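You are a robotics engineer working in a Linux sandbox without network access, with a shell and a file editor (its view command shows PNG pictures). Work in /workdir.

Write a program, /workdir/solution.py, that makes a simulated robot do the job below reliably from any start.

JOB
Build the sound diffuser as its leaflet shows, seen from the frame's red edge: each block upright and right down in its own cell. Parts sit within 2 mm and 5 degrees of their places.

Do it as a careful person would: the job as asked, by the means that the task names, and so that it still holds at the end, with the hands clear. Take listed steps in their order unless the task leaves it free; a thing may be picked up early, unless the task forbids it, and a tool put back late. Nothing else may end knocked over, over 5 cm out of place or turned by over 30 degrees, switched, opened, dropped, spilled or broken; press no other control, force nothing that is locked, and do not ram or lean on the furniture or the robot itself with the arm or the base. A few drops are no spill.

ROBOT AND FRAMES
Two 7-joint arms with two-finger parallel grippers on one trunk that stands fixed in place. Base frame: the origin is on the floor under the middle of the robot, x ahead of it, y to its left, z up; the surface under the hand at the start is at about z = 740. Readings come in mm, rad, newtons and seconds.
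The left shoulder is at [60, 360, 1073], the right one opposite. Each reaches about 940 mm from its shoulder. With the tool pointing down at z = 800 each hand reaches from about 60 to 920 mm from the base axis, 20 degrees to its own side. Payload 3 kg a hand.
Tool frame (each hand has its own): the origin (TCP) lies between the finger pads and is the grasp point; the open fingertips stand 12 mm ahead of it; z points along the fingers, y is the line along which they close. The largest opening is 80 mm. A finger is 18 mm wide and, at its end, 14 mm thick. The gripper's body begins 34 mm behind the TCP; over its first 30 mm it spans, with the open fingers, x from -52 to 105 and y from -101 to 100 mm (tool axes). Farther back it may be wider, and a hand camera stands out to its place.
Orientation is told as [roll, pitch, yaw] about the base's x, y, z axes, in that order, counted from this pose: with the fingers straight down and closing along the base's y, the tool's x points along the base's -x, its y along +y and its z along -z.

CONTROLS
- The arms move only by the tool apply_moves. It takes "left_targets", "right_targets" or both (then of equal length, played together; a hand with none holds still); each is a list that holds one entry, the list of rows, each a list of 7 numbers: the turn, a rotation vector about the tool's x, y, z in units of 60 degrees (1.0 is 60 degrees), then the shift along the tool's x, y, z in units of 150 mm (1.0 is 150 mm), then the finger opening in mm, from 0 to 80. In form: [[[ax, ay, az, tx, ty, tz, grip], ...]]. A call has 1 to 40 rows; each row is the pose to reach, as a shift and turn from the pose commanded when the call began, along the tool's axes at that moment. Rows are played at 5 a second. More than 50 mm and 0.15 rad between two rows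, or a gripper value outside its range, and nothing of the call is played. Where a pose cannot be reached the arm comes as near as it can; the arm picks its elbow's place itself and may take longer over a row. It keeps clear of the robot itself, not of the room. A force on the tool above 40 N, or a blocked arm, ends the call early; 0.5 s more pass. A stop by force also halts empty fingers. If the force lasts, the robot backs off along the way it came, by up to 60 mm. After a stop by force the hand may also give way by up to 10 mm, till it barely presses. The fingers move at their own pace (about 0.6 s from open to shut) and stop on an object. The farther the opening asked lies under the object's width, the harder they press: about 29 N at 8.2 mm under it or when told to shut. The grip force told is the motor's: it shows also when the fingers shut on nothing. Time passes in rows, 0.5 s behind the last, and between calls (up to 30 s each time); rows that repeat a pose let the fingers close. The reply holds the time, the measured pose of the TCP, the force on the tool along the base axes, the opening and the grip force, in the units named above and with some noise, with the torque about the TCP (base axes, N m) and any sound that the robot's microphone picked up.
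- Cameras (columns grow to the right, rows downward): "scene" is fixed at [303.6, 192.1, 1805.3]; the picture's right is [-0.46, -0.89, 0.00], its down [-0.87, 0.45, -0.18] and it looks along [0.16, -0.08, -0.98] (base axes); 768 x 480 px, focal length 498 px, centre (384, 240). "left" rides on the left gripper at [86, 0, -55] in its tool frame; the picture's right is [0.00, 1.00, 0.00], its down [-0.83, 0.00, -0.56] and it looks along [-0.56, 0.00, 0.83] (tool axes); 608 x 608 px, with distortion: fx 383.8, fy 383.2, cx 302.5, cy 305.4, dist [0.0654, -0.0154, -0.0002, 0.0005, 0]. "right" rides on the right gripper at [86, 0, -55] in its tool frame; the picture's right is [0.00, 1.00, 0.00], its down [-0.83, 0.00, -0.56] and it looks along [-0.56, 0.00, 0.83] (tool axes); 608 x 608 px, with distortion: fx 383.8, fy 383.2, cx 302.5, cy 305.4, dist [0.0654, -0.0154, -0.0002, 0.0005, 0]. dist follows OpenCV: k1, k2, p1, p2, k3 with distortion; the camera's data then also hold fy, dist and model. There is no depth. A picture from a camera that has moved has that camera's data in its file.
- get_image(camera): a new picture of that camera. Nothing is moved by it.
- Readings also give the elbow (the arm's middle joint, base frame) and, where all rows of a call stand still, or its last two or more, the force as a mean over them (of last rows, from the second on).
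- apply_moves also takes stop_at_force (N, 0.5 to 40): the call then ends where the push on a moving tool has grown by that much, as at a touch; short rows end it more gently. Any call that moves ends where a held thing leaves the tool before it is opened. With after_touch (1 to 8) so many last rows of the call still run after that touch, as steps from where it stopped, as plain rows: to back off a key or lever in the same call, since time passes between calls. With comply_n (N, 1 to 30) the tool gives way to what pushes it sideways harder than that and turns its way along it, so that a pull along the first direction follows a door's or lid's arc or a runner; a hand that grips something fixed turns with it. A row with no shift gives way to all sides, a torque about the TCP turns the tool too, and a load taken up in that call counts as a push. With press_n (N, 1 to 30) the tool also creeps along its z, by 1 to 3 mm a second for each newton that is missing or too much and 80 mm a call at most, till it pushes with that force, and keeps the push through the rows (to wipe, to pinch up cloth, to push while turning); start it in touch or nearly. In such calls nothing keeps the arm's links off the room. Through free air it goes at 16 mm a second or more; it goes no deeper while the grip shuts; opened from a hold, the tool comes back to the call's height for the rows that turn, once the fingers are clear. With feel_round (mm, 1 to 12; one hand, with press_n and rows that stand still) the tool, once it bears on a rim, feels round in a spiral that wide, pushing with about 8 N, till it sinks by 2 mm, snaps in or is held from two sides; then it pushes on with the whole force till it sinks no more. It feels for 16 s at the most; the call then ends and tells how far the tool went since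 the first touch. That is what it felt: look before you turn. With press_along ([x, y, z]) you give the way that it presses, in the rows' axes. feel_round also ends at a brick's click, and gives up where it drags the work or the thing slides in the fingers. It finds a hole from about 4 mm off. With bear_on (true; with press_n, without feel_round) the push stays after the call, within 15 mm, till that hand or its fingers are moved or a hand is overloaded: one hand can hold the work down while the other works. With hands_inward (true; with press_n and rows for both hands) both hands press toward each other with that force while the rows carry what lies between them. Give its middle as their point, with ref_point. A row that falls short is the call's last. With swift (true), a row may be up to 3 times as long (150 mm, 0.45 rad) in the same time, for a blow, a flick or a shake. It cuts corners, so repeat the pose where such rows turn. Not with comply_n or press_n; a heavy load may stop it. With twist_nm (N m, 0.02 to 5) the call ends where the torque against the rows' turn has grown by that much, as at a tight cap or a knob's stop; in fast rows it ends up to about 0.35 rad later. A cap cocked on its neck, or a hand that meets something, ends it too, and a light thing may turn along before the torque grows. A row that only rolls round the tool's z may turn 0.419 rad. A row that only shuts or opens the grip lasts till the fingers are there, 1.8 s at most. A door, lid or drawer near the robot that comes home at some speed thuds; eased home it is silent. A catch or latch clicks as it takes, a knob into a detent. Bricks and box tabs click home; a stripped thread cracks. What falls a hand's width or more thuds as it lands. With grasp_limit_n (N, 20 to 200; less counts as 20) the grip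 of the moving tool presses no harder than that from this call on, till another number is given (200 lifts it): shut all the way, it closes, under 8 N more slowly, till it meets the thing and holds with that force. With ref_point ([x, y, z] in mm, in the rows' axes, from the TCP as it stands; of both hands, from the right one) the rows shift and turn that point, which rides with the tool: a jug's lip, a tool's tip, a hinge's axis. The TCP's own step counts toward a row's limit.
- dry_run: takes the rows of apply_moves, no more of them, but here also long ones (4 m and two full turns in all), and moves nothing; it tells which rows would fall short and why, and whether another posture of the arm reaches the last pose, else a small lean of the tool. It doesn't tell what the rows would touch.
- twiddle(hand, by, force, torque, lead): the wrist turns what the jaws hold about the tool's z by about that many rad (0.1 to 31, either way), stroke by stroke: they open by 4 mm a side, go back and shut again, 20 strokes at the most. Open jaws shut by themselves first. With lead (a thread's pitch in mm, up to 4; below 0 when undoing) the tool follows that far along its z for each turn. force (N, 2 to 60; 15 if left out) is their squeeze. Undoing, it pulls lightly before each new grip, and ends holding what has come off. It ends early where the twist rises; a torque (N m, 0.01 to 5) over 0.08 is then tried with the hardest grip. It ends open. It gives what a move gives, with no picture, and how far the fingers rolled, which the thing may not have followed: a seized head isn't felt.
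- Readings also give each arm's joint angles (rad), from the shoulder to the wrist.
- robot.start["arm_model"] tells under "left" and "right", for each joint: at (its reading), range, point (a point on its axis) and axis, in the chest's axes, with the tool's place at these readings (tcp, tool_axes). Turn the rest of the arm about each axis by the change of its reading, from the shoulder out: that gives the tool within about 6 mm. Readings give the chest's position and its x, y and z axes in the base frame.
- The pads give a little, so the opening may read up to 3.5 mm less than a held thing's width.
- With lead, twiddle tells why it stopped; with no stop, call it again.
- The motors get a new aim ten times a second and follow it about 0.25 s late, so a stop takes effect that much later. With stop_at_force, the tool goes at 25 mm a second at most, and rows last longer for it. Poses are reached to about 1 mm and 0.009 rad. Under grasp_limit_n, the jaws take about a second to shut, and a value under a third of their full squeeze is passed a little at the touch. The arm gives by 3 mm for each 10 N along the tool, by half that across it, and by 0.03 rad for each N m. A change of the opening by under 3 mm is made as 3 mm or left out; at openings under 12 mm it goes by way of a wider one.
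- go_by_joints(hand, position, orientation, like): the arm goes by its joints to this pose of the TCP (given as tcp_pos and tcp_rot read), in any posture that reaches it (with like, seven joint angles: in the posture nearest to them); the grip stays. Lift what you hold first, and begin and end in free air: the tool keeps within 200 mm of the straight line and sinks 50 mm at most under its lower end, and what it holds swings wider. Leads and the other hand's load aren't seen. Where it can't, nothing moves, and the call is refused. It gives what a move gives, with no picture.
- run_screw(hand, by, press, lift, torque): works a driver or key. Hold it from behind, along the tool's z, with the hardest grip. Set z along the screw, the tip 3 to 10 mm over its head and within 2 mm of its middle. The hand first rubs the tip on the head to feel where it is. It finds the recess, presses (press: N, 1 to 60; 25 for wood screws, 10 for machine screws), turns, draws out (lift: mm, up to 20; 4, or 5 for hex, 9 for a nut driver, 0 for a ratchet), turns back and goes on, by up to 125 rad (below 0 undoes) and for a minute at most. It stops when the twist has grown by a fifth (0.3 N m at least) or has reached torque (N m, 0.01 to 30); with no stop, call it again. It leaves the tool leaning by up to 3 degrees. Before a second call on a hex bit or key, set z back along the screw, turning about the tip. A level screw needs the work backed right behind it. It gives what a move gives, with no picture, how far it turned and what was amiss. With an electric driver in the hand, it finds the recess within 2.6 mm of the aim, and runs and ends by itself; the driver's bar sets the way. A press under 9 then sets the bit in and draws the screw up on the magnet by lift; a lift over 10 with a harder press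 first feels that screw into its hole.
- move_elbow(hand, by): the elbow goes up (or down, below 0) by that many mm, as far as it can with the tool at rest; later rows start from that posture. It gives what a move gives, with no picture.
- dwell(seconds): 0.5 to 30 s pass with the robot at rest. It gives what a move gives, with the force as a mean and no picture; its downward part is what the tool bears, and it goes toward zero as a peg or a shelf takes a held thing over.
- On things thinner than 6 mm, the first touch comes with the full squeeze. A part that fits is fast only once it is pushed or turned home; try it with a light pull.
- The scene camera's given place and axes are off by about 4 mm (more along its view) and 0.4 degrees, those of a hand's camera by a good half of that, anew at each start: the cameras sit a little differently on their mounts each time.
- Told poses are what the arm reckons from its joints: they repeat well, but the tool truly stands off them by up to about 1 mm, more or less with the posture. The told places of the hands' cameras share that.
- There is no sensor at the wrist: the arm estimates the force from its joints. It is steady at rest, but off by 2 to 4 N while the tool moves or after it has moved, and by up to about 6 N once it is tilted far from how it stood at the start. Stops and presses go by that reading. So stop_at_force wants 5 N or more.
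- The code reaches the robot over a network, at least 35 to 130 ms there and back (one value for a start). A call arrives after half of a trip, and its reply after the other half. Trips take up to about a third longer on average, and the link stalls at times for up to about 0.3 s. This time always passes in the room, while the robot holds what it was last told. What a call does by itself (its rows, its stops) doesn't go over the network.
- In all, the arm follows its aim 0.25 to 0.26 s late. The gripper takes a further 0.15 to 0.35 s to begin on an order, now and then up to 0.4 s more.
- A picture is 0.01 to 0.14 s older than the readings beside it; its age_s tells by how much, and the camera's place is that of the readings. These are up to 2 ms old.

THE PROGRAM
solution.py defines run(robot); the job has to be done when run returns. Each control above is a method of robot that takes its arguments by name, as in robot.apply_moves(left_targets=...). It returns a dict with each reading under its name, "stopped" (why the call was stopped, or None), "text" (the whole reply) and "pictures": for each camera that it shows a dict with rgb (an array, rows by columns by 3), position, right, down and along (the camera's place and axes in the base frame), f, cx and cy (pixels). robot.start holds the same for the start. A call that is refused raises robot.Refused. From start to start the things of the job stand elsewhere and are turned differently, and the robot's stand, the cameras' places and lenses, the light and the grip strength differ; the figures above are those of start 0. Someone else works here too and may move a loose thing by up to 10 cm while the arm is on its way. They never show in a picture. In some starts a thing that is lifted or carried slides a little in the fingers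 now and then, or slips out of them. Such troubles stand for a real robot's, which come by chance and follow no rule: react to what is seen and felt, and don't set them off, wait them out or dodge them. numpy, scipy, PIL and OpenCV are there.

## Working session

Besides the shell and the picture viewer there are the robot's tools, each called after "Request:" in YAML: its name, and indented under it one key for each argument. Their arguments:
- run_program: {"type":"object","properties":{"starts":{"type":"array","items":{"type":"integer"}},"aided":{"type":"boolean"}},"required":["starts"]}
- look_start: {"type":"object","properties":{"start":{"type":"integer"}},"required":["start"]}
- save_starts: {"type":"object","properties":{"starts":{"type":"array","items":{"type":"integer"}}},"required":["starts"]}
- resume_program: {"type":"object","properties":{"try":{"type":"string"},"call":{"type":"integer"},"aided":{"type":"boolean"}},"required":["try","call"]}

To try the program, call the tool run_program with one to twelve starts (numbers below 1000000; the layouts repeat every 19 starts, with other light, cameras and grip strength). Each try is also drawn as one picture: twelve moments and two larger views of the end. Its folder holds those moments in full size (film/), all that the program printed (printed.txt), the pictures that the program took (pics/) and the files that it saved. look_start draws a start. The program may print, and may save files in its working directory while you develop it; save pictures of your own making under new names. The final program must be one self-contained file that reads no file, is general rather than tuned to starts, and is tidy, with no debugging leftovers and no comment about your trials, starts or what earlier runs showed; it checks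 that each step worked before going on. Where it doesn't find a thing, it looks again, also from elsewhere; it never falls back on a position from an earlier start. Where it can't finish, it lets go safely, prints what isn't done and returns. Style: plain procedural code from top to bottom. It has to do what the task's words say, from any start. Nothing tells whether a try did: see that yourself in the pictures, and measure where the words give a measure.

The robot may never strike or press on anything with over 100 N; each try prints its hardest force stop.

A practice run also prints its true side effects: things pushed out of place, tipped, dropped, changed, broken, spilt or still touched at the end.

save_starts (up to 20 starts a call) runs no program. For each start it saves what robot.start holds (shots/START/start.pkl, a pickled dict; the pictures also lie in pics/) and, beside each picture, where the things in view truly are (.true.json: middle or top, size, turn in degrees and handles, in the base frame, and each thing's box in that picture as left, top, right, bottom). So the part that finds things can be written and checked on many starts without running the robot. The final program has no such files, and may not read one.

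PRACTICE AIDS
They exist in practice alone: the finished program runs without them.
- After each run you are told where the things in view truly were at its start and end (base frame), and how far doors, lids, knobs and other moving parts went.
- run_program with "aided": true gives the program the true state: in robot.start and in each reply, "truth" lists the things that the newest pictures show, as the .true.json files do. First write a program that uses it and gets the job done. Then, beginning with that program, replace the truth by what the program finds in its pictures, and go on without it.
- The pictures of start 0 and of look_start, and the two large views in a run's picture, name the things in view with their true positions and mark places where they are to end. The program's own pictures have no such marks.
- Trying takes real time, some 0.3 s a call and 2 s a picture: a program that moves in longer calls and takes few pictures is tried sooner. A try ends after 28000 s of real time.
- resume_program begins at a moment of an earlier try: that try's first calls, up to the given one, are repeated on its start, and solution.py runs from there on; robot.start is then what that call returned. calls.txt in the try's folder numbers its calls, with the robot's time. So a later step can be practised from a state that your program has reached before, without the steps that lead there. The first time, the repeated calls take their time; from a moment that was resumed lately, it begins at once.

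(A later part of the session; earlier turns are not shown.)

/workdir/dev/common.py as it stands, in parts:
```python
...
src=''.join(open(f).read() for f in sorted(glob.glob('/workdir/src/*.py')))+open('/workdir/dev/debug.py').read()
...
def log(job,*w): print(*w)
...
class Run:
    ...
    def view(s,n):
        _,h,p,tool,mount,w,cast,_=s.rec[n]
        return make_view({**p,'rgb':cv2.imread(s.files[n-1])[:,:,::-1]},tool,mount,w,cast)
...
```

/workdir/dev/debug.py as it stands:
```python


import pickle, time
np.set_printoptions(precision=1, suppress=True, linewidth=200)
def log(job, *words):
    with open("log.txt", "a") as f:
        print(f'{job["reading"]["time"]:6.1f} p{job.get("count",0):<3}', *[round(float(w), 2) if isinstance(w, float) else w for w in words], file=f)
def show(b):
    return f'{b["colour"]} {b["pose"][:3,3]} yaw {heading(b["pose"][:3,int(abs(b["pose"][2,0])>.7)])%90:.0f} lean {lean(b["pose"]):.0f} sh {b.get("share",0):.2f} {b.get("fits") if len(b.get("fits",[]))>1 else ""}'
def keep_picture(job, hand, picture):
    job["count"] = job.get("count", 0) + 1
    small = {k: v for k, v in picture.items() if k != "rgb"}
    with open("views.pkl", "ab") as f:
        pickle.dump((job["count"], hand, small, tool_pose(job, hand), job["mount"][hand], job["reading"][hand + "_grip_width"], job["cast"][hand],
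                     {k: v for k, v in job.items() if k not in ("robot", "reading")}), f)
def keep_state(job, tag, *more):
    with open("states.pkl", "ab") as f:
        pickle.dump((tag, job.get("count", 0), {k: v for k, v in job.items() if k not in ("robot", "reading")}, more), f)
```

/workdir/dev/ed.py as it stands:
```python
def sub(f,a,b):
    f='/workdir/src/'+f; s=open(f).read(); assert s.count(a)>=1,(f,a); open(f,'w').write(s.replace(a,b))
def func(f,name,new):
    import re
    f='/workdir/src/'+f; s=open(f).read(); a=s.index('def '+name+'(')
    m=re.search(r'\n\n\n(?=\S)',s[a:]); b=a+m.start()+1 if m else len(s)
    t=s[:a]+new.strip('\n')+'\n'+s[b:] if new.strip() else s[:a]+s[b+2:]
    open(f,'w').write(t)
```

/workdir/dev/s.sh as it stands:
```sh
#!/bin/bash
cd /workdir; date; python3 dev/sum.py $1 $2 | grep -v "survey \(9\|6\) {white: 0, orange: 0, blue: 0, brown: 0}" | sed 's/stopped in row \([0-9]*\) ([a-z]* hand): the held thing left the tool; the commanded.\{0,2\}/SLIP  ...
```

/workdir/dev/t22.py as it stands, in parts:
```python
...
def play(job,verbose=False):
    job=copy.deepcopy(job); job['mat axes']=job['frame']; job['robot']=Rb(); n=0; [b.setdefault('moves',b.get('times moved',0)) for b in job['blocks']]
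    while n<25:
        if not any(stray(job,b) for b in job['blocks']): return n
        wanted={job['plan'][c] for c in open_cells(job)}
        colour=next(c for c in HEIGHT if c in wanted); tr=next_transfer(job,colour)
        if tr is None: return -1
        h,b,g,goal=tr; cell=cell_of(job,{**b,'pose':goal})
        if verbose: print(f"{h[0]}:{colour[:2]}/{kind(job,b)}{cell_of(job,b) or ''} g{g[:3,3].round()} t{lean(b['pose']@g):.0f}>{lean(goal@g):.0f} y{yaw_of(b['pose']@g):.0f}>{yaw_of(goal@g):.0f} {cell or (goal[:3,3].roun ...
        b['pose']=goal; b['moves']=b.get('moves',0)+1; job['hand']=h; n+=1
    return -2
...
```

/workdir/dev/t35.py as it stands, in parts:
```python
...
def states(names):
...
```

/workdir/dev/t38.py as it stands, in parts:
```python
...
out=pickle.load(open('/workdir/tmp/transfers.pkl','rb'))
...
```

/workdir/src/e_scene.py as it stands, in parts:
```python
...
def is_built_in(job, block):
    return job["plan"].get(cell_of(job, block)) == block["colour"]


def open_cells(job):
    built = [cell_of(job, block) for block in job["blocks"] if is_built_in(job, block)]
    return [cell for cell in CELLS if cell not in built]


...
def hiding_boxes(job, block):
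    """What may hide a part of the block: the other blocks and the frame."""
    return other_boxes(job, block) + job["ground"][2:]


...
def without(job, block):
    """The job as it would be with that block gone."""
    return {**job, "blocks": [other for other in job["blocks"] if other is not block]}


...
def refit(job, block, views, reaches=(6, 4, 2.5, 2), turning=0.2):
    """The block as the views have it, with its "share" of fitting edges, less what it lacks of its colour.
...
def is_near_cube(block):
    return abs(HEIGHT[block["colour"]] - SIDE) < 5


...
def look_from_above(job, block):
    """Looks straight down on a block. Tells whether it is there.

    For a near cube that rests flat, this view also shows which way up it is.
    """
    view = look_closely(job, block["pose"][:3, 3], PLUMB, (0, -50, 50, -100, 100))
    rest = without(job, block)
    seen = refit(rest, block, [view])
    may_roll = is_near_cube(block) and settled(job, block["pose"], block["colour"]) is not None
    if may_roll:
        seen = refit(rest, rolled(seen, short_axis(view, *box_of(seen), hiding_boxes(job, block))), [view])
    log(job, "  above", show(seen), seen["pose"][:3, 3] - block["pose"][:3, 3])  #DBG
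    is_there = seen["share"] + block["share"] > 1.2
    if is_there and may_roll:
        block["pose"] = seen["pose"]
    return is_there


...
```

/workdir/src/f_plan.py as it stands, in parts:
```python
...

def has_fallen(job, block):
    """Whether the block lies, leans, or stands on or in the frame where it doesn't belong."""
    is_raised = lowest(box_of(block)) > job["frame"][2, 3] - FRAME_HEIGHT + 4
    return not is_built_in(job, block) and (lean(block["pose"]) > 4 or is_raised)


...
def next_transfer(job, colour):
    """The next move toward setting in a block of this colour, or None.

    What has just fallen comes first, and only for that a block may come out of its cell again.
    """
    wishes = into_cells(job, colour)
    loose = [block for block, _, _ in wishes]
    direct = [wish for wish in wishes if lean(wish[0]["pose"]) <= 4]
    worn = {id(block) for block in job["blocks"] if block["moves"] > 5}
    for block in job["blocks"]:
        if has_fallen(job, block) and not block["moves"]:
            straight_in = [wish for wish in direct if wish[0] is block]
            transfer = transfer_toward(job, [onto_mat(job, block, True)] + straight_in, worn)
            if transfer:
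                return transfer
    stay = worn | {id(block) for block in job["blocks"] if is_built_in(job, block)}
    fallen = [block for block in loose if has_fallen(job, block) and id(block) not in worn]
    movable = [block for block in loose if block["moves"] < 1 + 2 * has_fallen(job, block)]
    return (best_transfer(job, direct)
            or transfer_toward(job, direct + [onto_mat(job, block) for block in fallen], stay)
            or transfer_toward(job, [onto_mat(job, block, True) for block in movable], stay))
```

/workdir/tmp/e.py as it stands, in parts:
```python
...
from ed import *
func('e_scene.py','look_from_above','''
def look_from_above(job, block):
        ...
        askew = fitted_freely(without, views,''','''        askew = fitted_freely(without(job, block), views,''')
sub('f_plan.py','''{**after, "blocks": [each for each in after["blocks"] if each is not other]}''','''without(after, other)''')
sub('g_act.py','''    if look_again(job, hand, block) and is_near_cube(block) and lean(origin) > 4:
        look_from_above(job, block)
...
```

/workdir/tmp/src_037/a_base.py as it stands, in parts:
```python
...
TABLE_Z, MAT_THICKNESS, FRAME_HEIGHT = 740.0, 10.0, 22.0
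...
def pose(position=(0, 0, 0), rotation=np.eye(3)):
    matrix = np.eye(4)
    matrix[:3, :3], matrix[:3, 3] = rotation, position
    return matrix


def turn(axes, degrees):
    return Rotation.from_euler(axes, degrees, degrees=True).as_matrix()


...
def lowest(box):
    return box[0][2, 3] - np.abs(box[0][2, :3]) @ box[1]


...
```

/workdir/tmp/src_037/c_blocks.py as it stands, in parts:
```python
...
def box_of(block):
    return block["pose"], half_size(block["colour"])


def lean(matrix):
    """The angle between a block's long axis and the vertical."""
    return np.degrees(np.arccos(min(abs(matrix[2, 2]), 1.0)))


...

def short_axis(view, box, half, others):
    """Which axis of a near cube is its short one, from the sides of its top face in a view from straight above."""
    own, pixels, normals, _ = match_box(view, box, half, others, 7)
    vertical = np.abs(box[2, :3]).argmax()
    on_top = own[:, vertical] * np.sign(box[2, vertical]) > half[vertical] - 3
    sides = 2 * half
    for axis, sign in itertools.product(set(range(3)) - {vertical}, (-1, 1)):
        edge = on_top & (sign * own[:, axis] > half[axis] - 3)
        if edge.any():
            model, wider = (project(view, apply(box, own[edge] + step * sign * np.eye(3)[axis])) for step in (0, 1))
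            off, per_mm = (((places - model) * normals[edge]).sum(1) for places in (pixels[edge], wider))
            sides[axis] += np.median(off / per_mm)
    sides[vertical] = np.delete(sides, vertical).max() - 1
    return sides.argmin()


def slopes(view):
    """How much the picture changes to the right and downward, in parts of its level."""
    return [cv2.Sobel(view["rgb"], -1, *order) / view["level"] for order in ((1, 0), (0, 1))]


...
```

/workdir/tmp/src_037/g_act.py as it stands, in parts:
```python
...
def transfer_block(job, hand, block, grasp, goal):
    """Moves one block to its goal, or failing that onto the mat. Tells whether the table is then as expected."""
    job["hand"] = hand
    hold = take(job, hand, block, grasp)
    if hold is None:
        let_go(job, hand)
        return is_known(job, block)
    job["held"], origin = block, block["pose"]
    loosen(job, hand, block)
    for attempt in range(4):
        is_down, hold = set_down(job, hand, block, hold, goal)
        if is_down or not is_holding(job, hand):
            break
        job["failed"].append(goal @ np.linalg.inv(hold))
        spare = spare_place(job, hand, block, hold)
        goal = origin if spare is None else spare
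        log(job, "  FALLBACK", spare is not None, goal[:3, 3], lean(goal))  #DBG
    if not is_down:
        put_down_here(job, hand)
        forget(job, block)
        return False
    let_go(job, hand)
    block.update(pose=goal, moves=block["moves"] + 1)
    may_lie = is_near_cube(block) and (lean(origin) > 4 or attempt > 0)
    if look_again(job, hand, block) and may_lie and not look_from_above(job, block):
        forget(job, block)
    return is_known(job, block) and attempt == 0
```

Request:
run_program:
  starts: [114,133,123,152]

```text
start 114: the program ran to its end; ended at 792 s after 441 calls; force stops 0; side effects: none; picture: runs/038_start114/film.png
truly, at the start (base frame, mm): white diffuser block middle [392.0, 38.0, 768.0], turned 67.0 degrees; white diffuser block middle [366.0, -120.0, 768.0], turned -175.0 degrees; white diffuser block middle [301.0, 287.0, 759.0], turned 81.0 degrees; white diffuser block middle [386.0, -228.0, 768.0], turned -90.0 degrees; orange diffuser block middle [386.0, 168.0, 782.0], turned -87.0 degrees; orange diffuser block middle [386.0, -302.0, 782.0], turned -94.0 degrees; orange diffuser block middle [461.0, 242.0, 782.0], turned -90.0 degrees; orange diffuser block middle [462.0, -205.0, 782.0], turned 127.0 degrees; orange diffuser block middle [461.0, 168.0, 782.0], turned -94.0 degrees; blue diffuser block middle [461.0, -302.0, 796.0], turned -90.0 degrees; blue diffuser block middle [536.0, 242.0, 796.0], turned -87.0 degrees; blue diffuser block middle [536.0, -228.0, 796.0], turned -94.0 degrees; blue diffuser block middle [536.0, 168.0, 796.0], turned -90.0 degrees; blue diffuser block middle [536.0, -302.0, 796.0], turned -87.0 degrees; brown diffuser block middle [611.0, 242.0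, 810.0], turned -94.0 degrees; brown diffuser block middle [611.0, -228.0, 810.0], turned -90.0 degrees
truly, at the end (base frame, mm): white diffuser block middle [609.0, 34.0, 777.0], turned 90.0 degrees; white diffuser block middle [524.0, -51.0, 777.0], turned -180.0 degrees; white diffuser block middle [608.0, -136.0, 777.0], turned -180.0 degrees; white diffuser block middle [566.0, -9.0, 777.0], turned -90.0 degrees; orange diffuser block middle [609.0, -51.0, 791.0], turned -90.0 degrees; orange diffuser block middle [566.0, -136.0, 791.0], turned 180.0 degrees; orange diffuser block middle [566.0, 76.0, 791.0], turned 0.0 degrees; orange diffuser block middle [524.0, -94.0, 791.0], turned -180.0 degrees; orange diffuser block middle [524.0, 33.0, 791.0], turned -90.0 degrees; blue diffuser block middle [524.0, -136.0, 805.0], turned -90.0 degrees; blue diffuser block middle [609.0, 76.0, 805.0], turned -1.0 degrees; blue diffuser block middle [567.0, -51.0, 805.0], turned -90.0 degrees; blue diffuser block middle [525.0, -9.0, 805.0], turned -90.0 degrees; blue diffuser block middle [609.0, -94.0, 805.0], turned -90.0 degrees; brown diffuser block middle [524.0, 76.0, 819.0], turned -90.0 degrees; brown diffuser block middle [609.0, -9.0, 819.0], turned -90.0 degrees
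The diffuser is built.

start 133: the program ran to its end; ended at 775 s after 441 calls; force stops 0; side effects: none; picture: runs/038_start133/film.png
truly, at the start (base frame, mm): white diffuser block middle [392.0, 38.0, 768.0], turned 67.0 degrees; white diffuser block middle [366.0, -120.0, 768.0], turned -175.0 degrees; white diffuser block middle [301.0, 287.0, 759.0], turned 81.0 degrees; white diffuser block middle [386.0, -228.0, 768.0], turned -90.0 degrees; orange diffuser block middle [386.0, 168.0, 782.0], turned -87.0 degrees; orange diffuser block middle [386.0, -302.0, 782.0], turned -94.0 degrees; orange diffuser block middle [461.0, 242.0, 782.0], turned -90.0 degrees; orange diffuser block middle [462.0, -205.0, 782.0], turned 127.0 degrees; orange diffuser block middle [461.0, 168.0, 782.0], turned -94.0 degrees; blue diffuser block middle [461.0, -302.0, 796.0], turned -90.0 degrees; blue diffuser block middle [536.0, 242.0, 796.0], turned -87.0 degrees; blue diffuser block middle [536.0, -228.0, 796.0], turned -94.0 degrees; blue diffuser block middle [536.0, 168.0, 796.0], turned -90.0 degrees; blue diffuser block middle [536.0, -302.0, 796.0], turned -87.0 degrees; brown diffuser block middle [611.0, 242.0, 810.0], turned -94.0 degrees; brown diffuser block middle [611.0, -228.0, 810.0], turned -90.0 degrees
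truly, at the end (base frame, mm): white diffuser block middle [608.0, 33.0, 777.0], turned 90.0 degrees; white diffuser block middle [524.0, -52.0, 777.0], turned 180.0 degrees; white diffuser block middle [566.0, -9.0, 778.0], turned 90.0 degrees; white diffuser block middle [608.0, -136.0, 777.0], turned 180.0 degrees; orange diffuser block middle [524.0, 33.0, 791.0], turned -90.0 degrees; orange diffuser block middle [567.0, -136.0, 791.0], turned -180.0 degrees; orange diffuser block middle [566.0, 76.0, 791.0], turned 0.0 degrees; orange diffuser block middle [524.0, -94.0, 791.0], turned 180.0 degrees; orange diffuser block middle [608.0, -51.0, 791.0], turned -90.0 degrees; blue diffuser block middle [609.0, -94.0, 805.0], turned -91.0 degrees; blue diffuser block middle [609.0, 75.0, 805.0], turned 0.0 degrees; blue diffuser block middle [566.0, -51.0, 805.0], turned -90.0 degrees; blue diffuser block middle [524.0, -9.0, 805.0], turned -90.0 degrees; blue diffuser block middle [524.0, -135.0, 805.0], turned -90.0 degrees; brown diffuser block middle [523.0, 76.0, 819.0], turned -90.0 degrees; brown diffuser block middle [608.0, -10.0, 819.0], turned -90.0 degrees
The diffuser is built.

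start 123: the program ran to its end; ended at 789 s after 451 calls; force stops 0; side effects: none; picture: runs/038_start123/film.png
truly, at the start (base frame, mm): white diffuser block middle [489.0, -72.0, 768.0], turned -80.0 degrees; white diffuser block middle [421.0, 161.0, 763.0], turned 180.0 degrees; orange diffuser block middle [486.0, 68.0, 782.0], turned -87.0 degrees; orange diffuser block middle [440.0, -415.0, 782.0], turned -26.0 degrees; orange diffuser block middle [561.0, 142.0, 782.0], turned -90.0 degrees; orange diffuser block middle [561.0, -328.0, 782.0], turned -87.0 degrees; orange diffuser block middle [561.0, 68.0, 782.0], turned -94.0 degrees; blue diffuser block middle [561.0, -402.0, 796.0], turned -90.0 degrees; blue diffuser block middle [636.0, 142.0, 796.0], turned -87.0 degrees; blue diffuser block middle [636.0, -328.0, 796.0], turned -94.0 degrees; blue diffuser block middle [636.0, 68.0, 796.0], turned -90.0 degrees; blue diffuser block middle [636.0, -402.0, 796.0], turned -87.0 degrees; brown diffuser block middle [711.0, 142.0, 810.0], turned -94.0 degrees; brown diffuser block middle [711.0, -328.0, 810.0], turned -90.0 degrees; brown diffuser block middle [706.0, 45.0, 810.0], turned 117.0 degrees; brown diffuser block middle [711.0, -402.0, 810.0], turned -94.0 degrees
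truly, at the end (base frame, mm): white diffuser block middle [667.0, -109.0, 777.0], turned -90.0 degrees; white diffuser block middle [624.0, -151.0, 777.0], turned 1.0 degrees; white diffuser block middle [708.0, -66.0, 777.0], turned -90.0 degrees; white diffuser block middle [709.0, -235.0, 777.0], turned 180.0 degrees; orange diffuser block middle [708.0, -150.0, 791.0], turned -90.0 degrees; orange diffuser block middle [666.0, -236.0, 791.0], turned -90.0 degrees; orange diffuser block middle [624.0, -193.0, 791.0], turned -90.0 degrees; orange diffuser block middle [666.0, -24.0, 791.0], turned -90.0 degrees; orange diffuser block middle [624.0, -67.0, 791.0], turned -90.0 degrees; blue diffuser block middle [709.0, -194.0, 805.0], turned -90.0 degrees; blue diffuser block middle [709.0, -25.0, 805.0], turned -90.0 degrees; blue diffuser block middle [666.0, -151.0, 805.0], turned -90.0 degrees; blue diffuser block middle [624.0, -109.0, 805.0], turned -90.0 degrees; blue diffuser block middle [624.0, -236.0, 805.0], turned -90.0 degrees; brown diffuser block middle [624.0, -24.0, 819.0], turned -91.0 degrees; brown diffuser block middle [708.0, -109.0, 819.0], turned -90.0 degrees
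The diffuser is built.

start 152: the program ran to its end; ended at 765 s after 443 calls; force stops 0; side effects: none; picture: runs/038_start152/film.png
truly, at the start (base frame, mm): white diffuser block middle [392.0, 38.0, 768.0], turned 67.0 degrees; white diffuser block middle [366.0, -120.0, 768.0], turned -175.0 degrees; white diffuser block middle [301.0, 287.0, 759.0], turned 81.0 degrees; white diffuser block middle [386.0, -228.0, 768.0], turned -90.0 degrees; orange diffuser block middle [386.0, 168.0, 782.0], turned -87.0 degrees; orange diffuser block middle [386.0, -302.0, 782.0], turned -94.0 degrees; orange diffuser block middle [461.0, 242.0, 782.0], turned -90.0 degrees; orange diffuser block middle [462.0, -205.0, 782.0], turned 127.0 degrees; orange diffuser block middle [461.0, 168.0, 782.0], turned -94.0 degrees; blue diffuser block middle [461.0, -302.0, 796.0], turned -90.0 degrees; blue diffuser block middle [536.0, 242.0, 796.0], turned -87.0 degrees; blue diffuser block middle [536.0, -228.0, 796.0], turned -94.0 degrees; blue diffuser block middle [536.0, 168.0, 796.0], turned -90.0 degrees; blue diffuser block middle [536.0, -302.0, 796.0], turned -87.0 degrees; brown diffuser block middle [611.0, 242.0, 810.0], turned -94.0 degrees; brown diffuser block middle [611.0, -228.0, 810.0], turned -90.0 degrees
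truly, at the end (base frame, mm): white diffuser block middle [609.0, 34.0, 777.0], turned 90.0 degrees; white diffuser block middle [524.0, -51.0, 777.0], turned 180.0 degrees; white diffuser block middle [566.0, -9.0, 777.0], turned -90.0 degrees; orange diffuser block middle [609.0, -51.0, 791.0], turned -90.0 degrees; orange diffuser block middle [566.0, -136.0, 791.0], turned 180.0 degrees; orange diffuser block middle [567.0, 76.0, 791.0], turned 0.0 degrees; orange diffuser block middle [524.0, -93.0, 791.0], turned -180.0 degrees; orange diffuser block middle [525.0, 34.0, 791.0], turned -90.0 degrees; blue diffuser block middle [609.0, -93.0, 805.0], turned -90.0 degrees; blue diffuser block middle [608.0, 76.0, 805.0], turned 0.0 degrees; blue diffuser block middle [567.0, -51.0, 805.0], turned -90.0 degrees; blue diffuser block middle [525.0, -9.0, 805.0], turned -90.0 degrees; blue diffuser block middle [525.0, -135.0, 805.0], turned -90.0 degrees; brown diffuser block middle [524.0, 76.0, 819.0], turned -91.0 degrees; brown diffuser block middle [609.0, -9.0, 819.0], turned -90.0 degrees; brown diffuser block middle [566.0, 34.0, 819.0], turned -89.0 degrees
The diffuser is built.
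```

```bash
cd /workdir; grep -n "white\|dry run\|FALLB" runs/038_start133/log.txt | grep -v "seated\|survey" | cut -c1-200; echo; dev/s.sh '038_*' 12
```

```text
22:  68.4 p18    above white [392.1  37.3 768.4] yaw 67 lean 0 sh 1.00  [ 0.2 -0.2  0. ]
23:  68.4 p18    found white [392.1  37.3 768.4] yaw 67 lean 0 sh 0.87  False
24:  75.7 p19    above white [ 385.  -228.2  768.4] yaw 0 lean 0 sh 0.93  [-0.2  0.2  0. ]
25:  75.7 p19    found white [ 385.  -228.2  768.4] yaw 0 lean 0 sh 0.85  False
26:  77.4 p20    above white [ 365.5 -120.1  768.4] yaw 5 lean 0 sh 1.00  [-0.2  0.2  0. ]
27:  77.4 p20    found white [ 365.5 -120.1  768.4] yaw 5 lean 0 sh 0.78  False
29: 102.3 p21    above white [296.2 291.6 768.4] yaw 78 lean 22 sh 0.60  [ 0.6 -2.1  1. ]
30: 102.3 p21    found white [295.7 293.7 767.4] yaw 74 lean 32 sh 0.65  True
32: 102.3 p21  TRANSFER left white [295.7 293.7 767.4] yaw 74 lean 32 sh 0.65  grasp [0. 0. 7.] yaw -16 tilt 0 to (array([416. , -43.3, 768.4]), 0) 0
33: 108.0 p22    look white [300.5 292.4 766.8] yaw 81 lean 23 sh 0.49  [ 4.8 -1.3 -0.6]
34: 115.0 p22  TRANSFER right white [300.5 292.4 766.8] yaw 81 lean 23 sh 0.49  grasp [0. 0. 7.] yaw -9 tilt 0 to (array([416. , -43.3, 768.4]), 0) 0
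35: 120.3 p23    look white [302.7 289.5 759. ] yaw 82 lean 8 sh 0.63  [ 2.2 -2.9 -7.8]
36: 122.0 p23  TRANSFER right white [302.7 289.5 759. ] yaw 82 lean 8 sh 0.63  grasp [0. 0. 7.] yaw -8 tilt 0 to (array([416. , -43.3, 768.4]), 0) 0
37: 126.1 p24    look white [302.9 287.5 757.1] yaw 81 lean 1 sh 0.90  [ 0.2 -1.9 -1.8]
38: 132.9 p25    look white [302.8 287.4 758.4] yaw 81 lean 0 sh 0.35  [-0.1 -0.2  1.2]
46: 151.0 p28    look white [416.6 -43.1 768.4] yaw 0 lean 0 sh 0.96  [ 0.7  0.2 -0. ]
47: 151.0 p28  TRANSFER right white [416.6 -43.1 768.4] yaw 0 lean 0 sh 0.96  grasp [ 0.  0. 11.] yaw 0 tilt 0 to (1, 3) 0
48: 153.1 p29    look white [416.6 -43.2 768.4] yaw 90 lean 0 sh 0.82  [-0.  -0.1  0. ]
49: 159.0 p30    look white [416.3 -43.4 768.4] yaw 90 lean 0 sh 0.47  [-0.3 -0.2  0. ]
59: 176.8 p33    look white [566.8  -9.  777.4] yaw 1 lean 0 sh 0.86  [0.8 0.4 0. ]
60: 176.8 p33  TRANSFER right white [ 365.5 -120.1  768.4] yaw 5 lean 0 sh 0.78  grasp [ 0.  0. 11.] yaw 5 tilt 0 to (0, 2) 0
61: 180.0 p34    look white [ 365.5 -119.9  768.4] yaw 4 lean 0 sh 0.96  [ 0.1  0.1 -0. ]
62: 185.9 p35    look white [ 365.5 -119.7  768.4] yaw 5 lean 0 sh 0.92  [-0.1  0.2  0. ]
77: 210.9 p39    look white [523.7 -51.9 777.4] yaw 90 lean 0 sh 1.00  [-0.  -0.4  0. ]
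78: 210.9 p39  TRANSFER right white [392.1  37.3 768.4] yaw 67 lean 0 sh 0.87  grasp [ 0.  0. 11.] yaw 67 tilt 0 to (2, 4) 90
79: 214.9 p40    look white [392.4  38.3 768.4] yaw 67 lean 0 sh 0.98  [0.3 1.  0. ]
80: 220.8 p41    look white [392.1  38.3 768.4] yaw 67 lean 0 sh 0.96  [-0.3 -0.   0. ]
92: 244.5 p44    look white [609.   33.2 777.4] yaw 1 lean 0 sh 0.89  [ 0.7  0.4 -0. ]
93: 250.3 p44  TRANSFER left white [ 385.  -228.2  768.4] yaw 0 lean 0 sh 0.85  grasp [ 0.  0. 16.] yaw 0 tilt 0 to (2, 0) -90
95: 256.9 p45    look white [ 386.  -228.5  768.4] yaw 89 lean 0 sh 0.98  [ 1.  -0.3 -0. ]
98: 263.8 p46    look white [ 386.4 -228.7  768.4] yaw 90 lean 0 sh 0.94  [ 0.4 -0.2  0. ]
119: 296.1 p51    look white [ 608.8 -136.4  777.4] yaw 90 lean 0 sh 0.97  [ 0.7 -0.2  0. ]

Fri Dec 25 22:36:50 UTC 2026
38_start114 transfers 20 downs 23 rim 3 weak frame fits 1
 99.9 p21 T right white [300. 286.5 759.2] yaw 81 lean 90 g [7. 0. 0.] yaw 81 tilt 90 to (([416.1, -42.7, 769.2]), 90) 0
 112.0 p23 look white [301.4 288.5 759.2] yaw 81 lean 90 sh 0.58 [0. 0.8 0. ]
 113.4 p23 grip 35.6 36.0 [-0.3 0.8 0.9]
 222.9 p42 T left white [415.9 -43. 769.2] yaw 0 lean 90 g [14. 0. 14.] yaw -90 tilt 60 to (([386.1, -72.7, 768.2]), 0) -135
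38_start123 transfers 20 downs 25 rim 5 weak frame fits 0
 102.2 p21 found white [421. 161. 763.1] yaw 90 lean 22 sh 0.94 True
 102.2 p21 T right white [421. 161. 763.1] yaw 90 lean 22 g [ 0. 0. -7.] yaw 0 tilt 0 to (([545.8, -22.9, 768.8]), 0) 90
 405.0 p72 T left brown [705.6 45.6 810.7] yaw 27 lean 0 g [ 0. 0. 49.] yaw 27 tilt 0 to (([485.6, 127. , 810.8]), 0) 0
38_start133 transfers 21 downs 23 rim 5 weak frame fits 0
 102.3 p21 found white [295.7 293.7 767.4] yaw 74 lean 32 sh 0.65 True
 102.3 p21 T left white [295.7 293.7 767.4] yaw 74 lean 32 g [0. 0. 7.] yaw -16 tilt 0 to (([416. , -43.3, 768.4]), 0) 0
 108.0 p22 look white [300.5 292.4 766.8] yaw 81 lean 23 sh 0.49 [ 4.8 -1.3 -0.6]
 115.0 p22 T right white [300.5 292.4 766.8] yaw 81 lean 23 g [0. 0. 7.] yaw -9 tilt 0 to (([416. , -43.3, 768.4]), 0) 0
 122.0 p23 T right white [302.7 289.5 759. ] yaw 82 lean 8 g [0. 0. 7.] yaw -8 tilt 0 to (([416. , -43.3, 768.4]), 0) 0
 132.9 p25 look white [302.8 287.4 758.4] yaw 81 lean 0 sh 0.35 [-0.1 -0.2 1.2]
 141.4 p26 hold 0.51 SLID 0.89 6 0 [ 1.5 -0.2 -2.4] [-0.3 1.5 0.1]
 159.0 p30 look white [416.3 -43.4 768.4] yaw 90 lean 0 sh 0.47 [-0.3 -0.2 0. ]
 164.6 p31 hold 0.62 SLID 0.95 0 0 [ 1. -0. -1.6] [-0. -0.2 0. ]
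38_start152 transfers 20 downs 24 rim 4 weak frame fits 0
 90.1 p21 T right white [300.5 287.9 759.6] yaw 81 lean 90 g [7. 0. 0.] yaw 81 tilt 90 to (([416.1, -42.2, 769.6]), 90) 0
 104.1 p23 grip 35.6 31.9 [-0.4 0.2 0.2]
 217.6 p43 T left white [415.8 -42.3 769.6] yaw 1 lean 90 g [14. 0. 14.] yaw -89 tilt 60 to (([386.1, -72.2, 768.6]), 0) -135
 236.9 p47 hold 0.55 SLID 0.8 0 0 [ 0.2 0. -0.4] [ 0. 0.7 -0. ]
```

```bash
cd /workdir/dev; cat > t45.py <<'E'
from common import *
import common,re,inspect
code=src[src.index('def short_axis'):src.index('def slopes')].replace('def short_axis','def sides_of').replace('    sides[vertical] = np.delete(sides, vertical).max() - 1\n    return sides.argmin()','    return np.delete(sides,vertical)')
exec(code,common.__dict__)
mode=sys.argv[1]
for name in sys.argv[2:]:
    R=Run(name); out=[]
    if mode=='end':
        tag,n,job,(k,)=R.states[-1]
        if open_cells(job): continue
        views=[R.view(i) for i in range(n-k+1,n-k+4)]
        for b in job['blocks']:
            if b['colour']!='white': continue
            v=min(views,key=lambda v:np.linalg.norm((v['camera'][:3,3]-b['pose'][:3,3])[:2]))
            s=refit(without(job,b),b,[v]); out.append(common.sides_of(v,*box_of(s),hiding_boxes(job,b)))
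    else:
        for line in open(R.dir+'/log.txt'):
            m=re.search(r'p(\d+) +above white \[(.*?)\] yaw (\d+) lean (\d+)',line)
            if m and m[4] in('0','90'):
                n=int(m[1]); job=R.job(n); v=R.view(n); p=np.array(m[2].split(),float)
                job={**job,'blocks':[b for b in job['blocks'] if np.linalg.norm(b['pose'][:3,3]-p)>10]}
                s=refit(job,{'colour':'white','pose':pose([*p[:2],p[2]-(m[4]=='90')],turn('z',int(m[3])))},[v]); out.append(common.sides_of(v,*box_of(s),hiding_boxes(job,None)))
    print(name,' '.join('%.1f/%.1f(%.1f)'%(*s,abs(s[0]-s[1])) for s in out),flush=True)
E
export OMP_NUM_THREADS=1; N=$(cd ../runs; ls -d 038_* 037_* 036_start6*); python3 t45.py end $N; python3 t45.py mat $N
```

```text
036_start60 38.1/38.0(0.1) 37.2/38.2(1.0) 37.7/38.4(0.7) 37.7/37.9(0.2)
036_start61 38.5/37.4(1.1) 37.7/38.0(0.3) 38.5/38.0(0.6) 40.0/37.9(2.1)
036_start62 37.6/38.0(0.4) 38.0/37.5(0.5) 37.7/38.0(0.3) 38.8/37.7(1.1)
036_start63 37.6/38.6(1.0) 38.4/38.0(0.4) 37.9/38.0(0.1) 38.2/38.9(0.7)
036_start64 37.9/37.9(0.1) 38.0/37.6(0.3) 38.9/38.2(0.7) 37.9/37.7(0.2)
036_start65 38.0/36.8(1.2) 38.1/38.0(0.1) 38.3/42.3(4.0) 38.6/37.8(0.7)
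036_start66 37.5/38.0(0.5) 38.1/40.0(1.9) 35.6/38.2(2.6) 35.8/41.3(5.5)
037_start104 38.3/39.6(1.3) 37.7/41.2(3.5) 37.9/37.6(0.3) 37.4/38.0(0.6)
037_start67 37.7/38.0(0.4) 38.5/37.2(1.3) 37.7/37.9(0.2) 37.1/37.7(0.7)
037_start68 37.9/38.0(0.2) 38.0/38.0(0.0) 37.8/38.1(0.3) 38.0/37.8(0.2)
037_start69 38.0/37.3(0.7) 38.0/38.0(0.0) 38.7/38.8(0.1) 38.0/38.0(0.0)
037_start70 38.3/37.5(0.7) 37.2/38.0(0.8) 37.9/38.7(0.8) 38.5/38.0(0.5)
037_start76 37.9/39.3(1.4) 37.3/38.0(0.7) 38.0/38.7(0.7) 37.7/38.4(0.8)
037_start85 38.0/37.6(0.3) 38.8/36.7(2.2) 37.0/38.0(0.9) 37.2/41.7(4.5)
038_start114 39.8/38.8(0.9) 37.3/38.0(0.7) 38.0/38.7(0.7) 37.2/38.0(0.8)
038_start123 38.8/36.5(2.3) 38.2/40.8(2.6) 38.7/37.7(1.0) 40.5/38.0(2.5)
038_start133 38.0/38.0(0.0) 38.0/37.5(0.5) 38.0/37.8(0.2) 38.6/37.9(0.7)
038_start152 36.6/38.2(1.6) 37.2/38.0(0.8) 38.0/37.6(0.5) 38.2/37.2(1.1)
036_start60 38.0/37.9(0.1) 37.5/37.4(0.2) 38.1/38.3(0.2) 38.1/38.1(0.0) 37.4/37.5(0.1)
036_start61 38.4/38.0(0.4) 37.7/37.9(0.3) 38.4/38.2(0.1) 38.0/37.9(0.1)
036_start62 38.2/38.1(0.1) 38.2/37.8(0.4) 37.7/37.4(0.2) 38.0/38.4(0.4)
036_start63 37.9/37.9(0.0) 38.3/38.5(0.3) 37.7/37.4(0.3) 38.2/38.1(0.1)
036_start64 38.3/37.9(0.4) 37.7/37.5(0.1) 37.9/37.9(0.0) 38.3/38.0(0.3)
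036_start65 37.5/37.7(0.2) 37.6/37.5(0.1) 38.0/37.9(0.1) 38.3/38.3(0.0)
036_start66 38.6/38.0(0.6) 38.6/38.5(0.1) 38.1/38.3(0.2) 36.5/38.0(1.5) 38.5/38.2(0.2) 38.3/38.1(0.2) 38.1/36.0(2.1)
037_start104 37.6/37.5(0.2) 37.5/37.4(0.1) 38.2/38.2(0.1) 37.8/37.6(0.2)
037_start67 38.0/38.0(0.0) 38.6/38.3(0.2) 38.7/38.6(0.1) 38.4/38.4(0.1)
037_start68 38.0/37.8(0.1) 37.9/38.0(0.1) 38.3/38.0(0.3) 37.7/37.5(0.2)
037_start69 37.9/38.0(0.1) 38.1/38.0(0.1) 38.3/38.3(0.1) 37.6/37.7(0.1) 38.1/38.2(0.1) 38.0/37.9(0.0)
037_start70 37.9/37.9(0.0) 37.7/37.5(0.2) 37.7/37.8(0.0) 38.2/38.1(0.1)
037_start76 38.6/38.3(0.3) 38.1/38.2(0.1) 38.4/38.3(0.2) 37.9/35.7(2.2) 38.5/36.4(2.0) 36.7/38.6(1.9) 38.1/37.7(0.4)
037_start85 38.3/38.5(0.2) 38.5/38.5(0.1) 38.2/38.3(0.2) 38.0/38.5(0.5)
037_start95 38.6/38.6(0.0) 38.1/38.3(0.2) 38.6/38.5(0.1) 38.0/35.8(2.2) 38.4/35.9(2.4) 36.6/38.9(2.3) 38.1/38.2(0.1)
038_start114 38.2/38.1(0.1) 37.8/38.0(0.2) 38.3/38.1(0.2) 38.0/35.7(2.2) 38.5/36.1(2.3) 38.2/38.1(0.1)
038_start123 37.7/37.5(0.2) 37.5/37.5(0.0) 38.5/38.4(0.1) 37.8/38.0(0.2)
038_start133 38.3/38.2(0.1) 38.6/38.2(0.4) 38.3/38.3(0.0)
038_start152 38.1/38.3(0.2) 38.0/38.1(0.0) 38.1/38.1(0.0) 37.9/35.7(2.1) 38.5/36.2(2.3) 38.2/37.8(0.4)
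```

```bash
cd /workdir/dev; python3 - <<'E'
from ed import *
sub('e_scene.py','''        block["pose"] = seen["pose"]
    return is_there
''','''        block.update({"pose": seen["pose"], "seen from above": True})
    return is_there
''')
func('f_plan.py','has_fallen','''
def is_upright(block):
    """Whether the block is known to stand upright; of a near cube, only a view from straight above tells that."""
    return lean(block["pose"]) <= 4 and ("seen from above" in block or not is_near_cube(block))


def has_fallen(job, block):
    """Whether the block may lie or lean, or stands on or in the frame where it doesn't belong."""
    is_raised = lowest(box_of(block)) > job["frame"][2, 3] - FRAME_HEIGHT + 4
    return not is_built_in(job, block) and (is_raised or not is_upright(block))
''')
sub('f_plan.py','if lean(wish[0]["pose"]) <= 4]','if is_upright(wish[0])]')
sub('g_act.py','''    may_lie = is_near_cube(block) and (lean(origin) > 4 or attempt > 0)
''','''    may_lie = is_near_cube(block) and not is_built_in(job, block)
''')
E
sed -i "s/job\['robot'\]=Rb(); n=0;/job['robot']=Rb(); n=0; [b.update({'seen from above':True}) for b in job['blocks']];/" t22.py; grep -n "Rb(); n=0" t22.py | cut -c1-200; cd ..; dev/build.sh; cat tmp/p1.txt tmp/p2.txt | cut -c1-150; grep -n "" runs/038_start133/calls.txt | sed -n 44,60p | cut -c1-120
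```

```text
13:    job=copy.deepcopy(job); job['mat axes']=job['frame']; job['robot']=Rb(); n=0; [b.update({'seen from above':True}) for b in job['blocks']]; [b.setdefault('moves',b.get('times moved',0)) for b in
1677 solution.py
77 start12 19 -1 [('brmtilt86', [117.0, -137.0, -6.0])] 0s
69 start15 17 -1 [('brmtilt89', [134.0, 28.0, -8.0])] 3s
71 start15 17 -1 [('brmtilt89', [124.0, -1.0, -8.0])] 5s
116 _start3 10 -1 [('blmtilt88', [116.0, -209.0, -7.0])] 8s
44:44 75.8 s get_image
45:45 77.4 s apply_moves
46:46 77.6 s get_image
47:47 98.6 s apply_moves
48:48 99.6 s move_elbow
49:49 102.3 s apply_moves
50:50 102.4 s get_image
51:51 106.0 s dry_run
52:52 108.0 s apply_moves
53:53 108.1 s get_image
54:54 108.9 s apply_moves
55:55 109.7 s apply_moves
56:56 115.0 s apply_moves
57:57 115.1 s dry_run
58:58 120.3 s apply_moves
59:59 120.4 s get_image
60:60 121.2 s apply_moves
```

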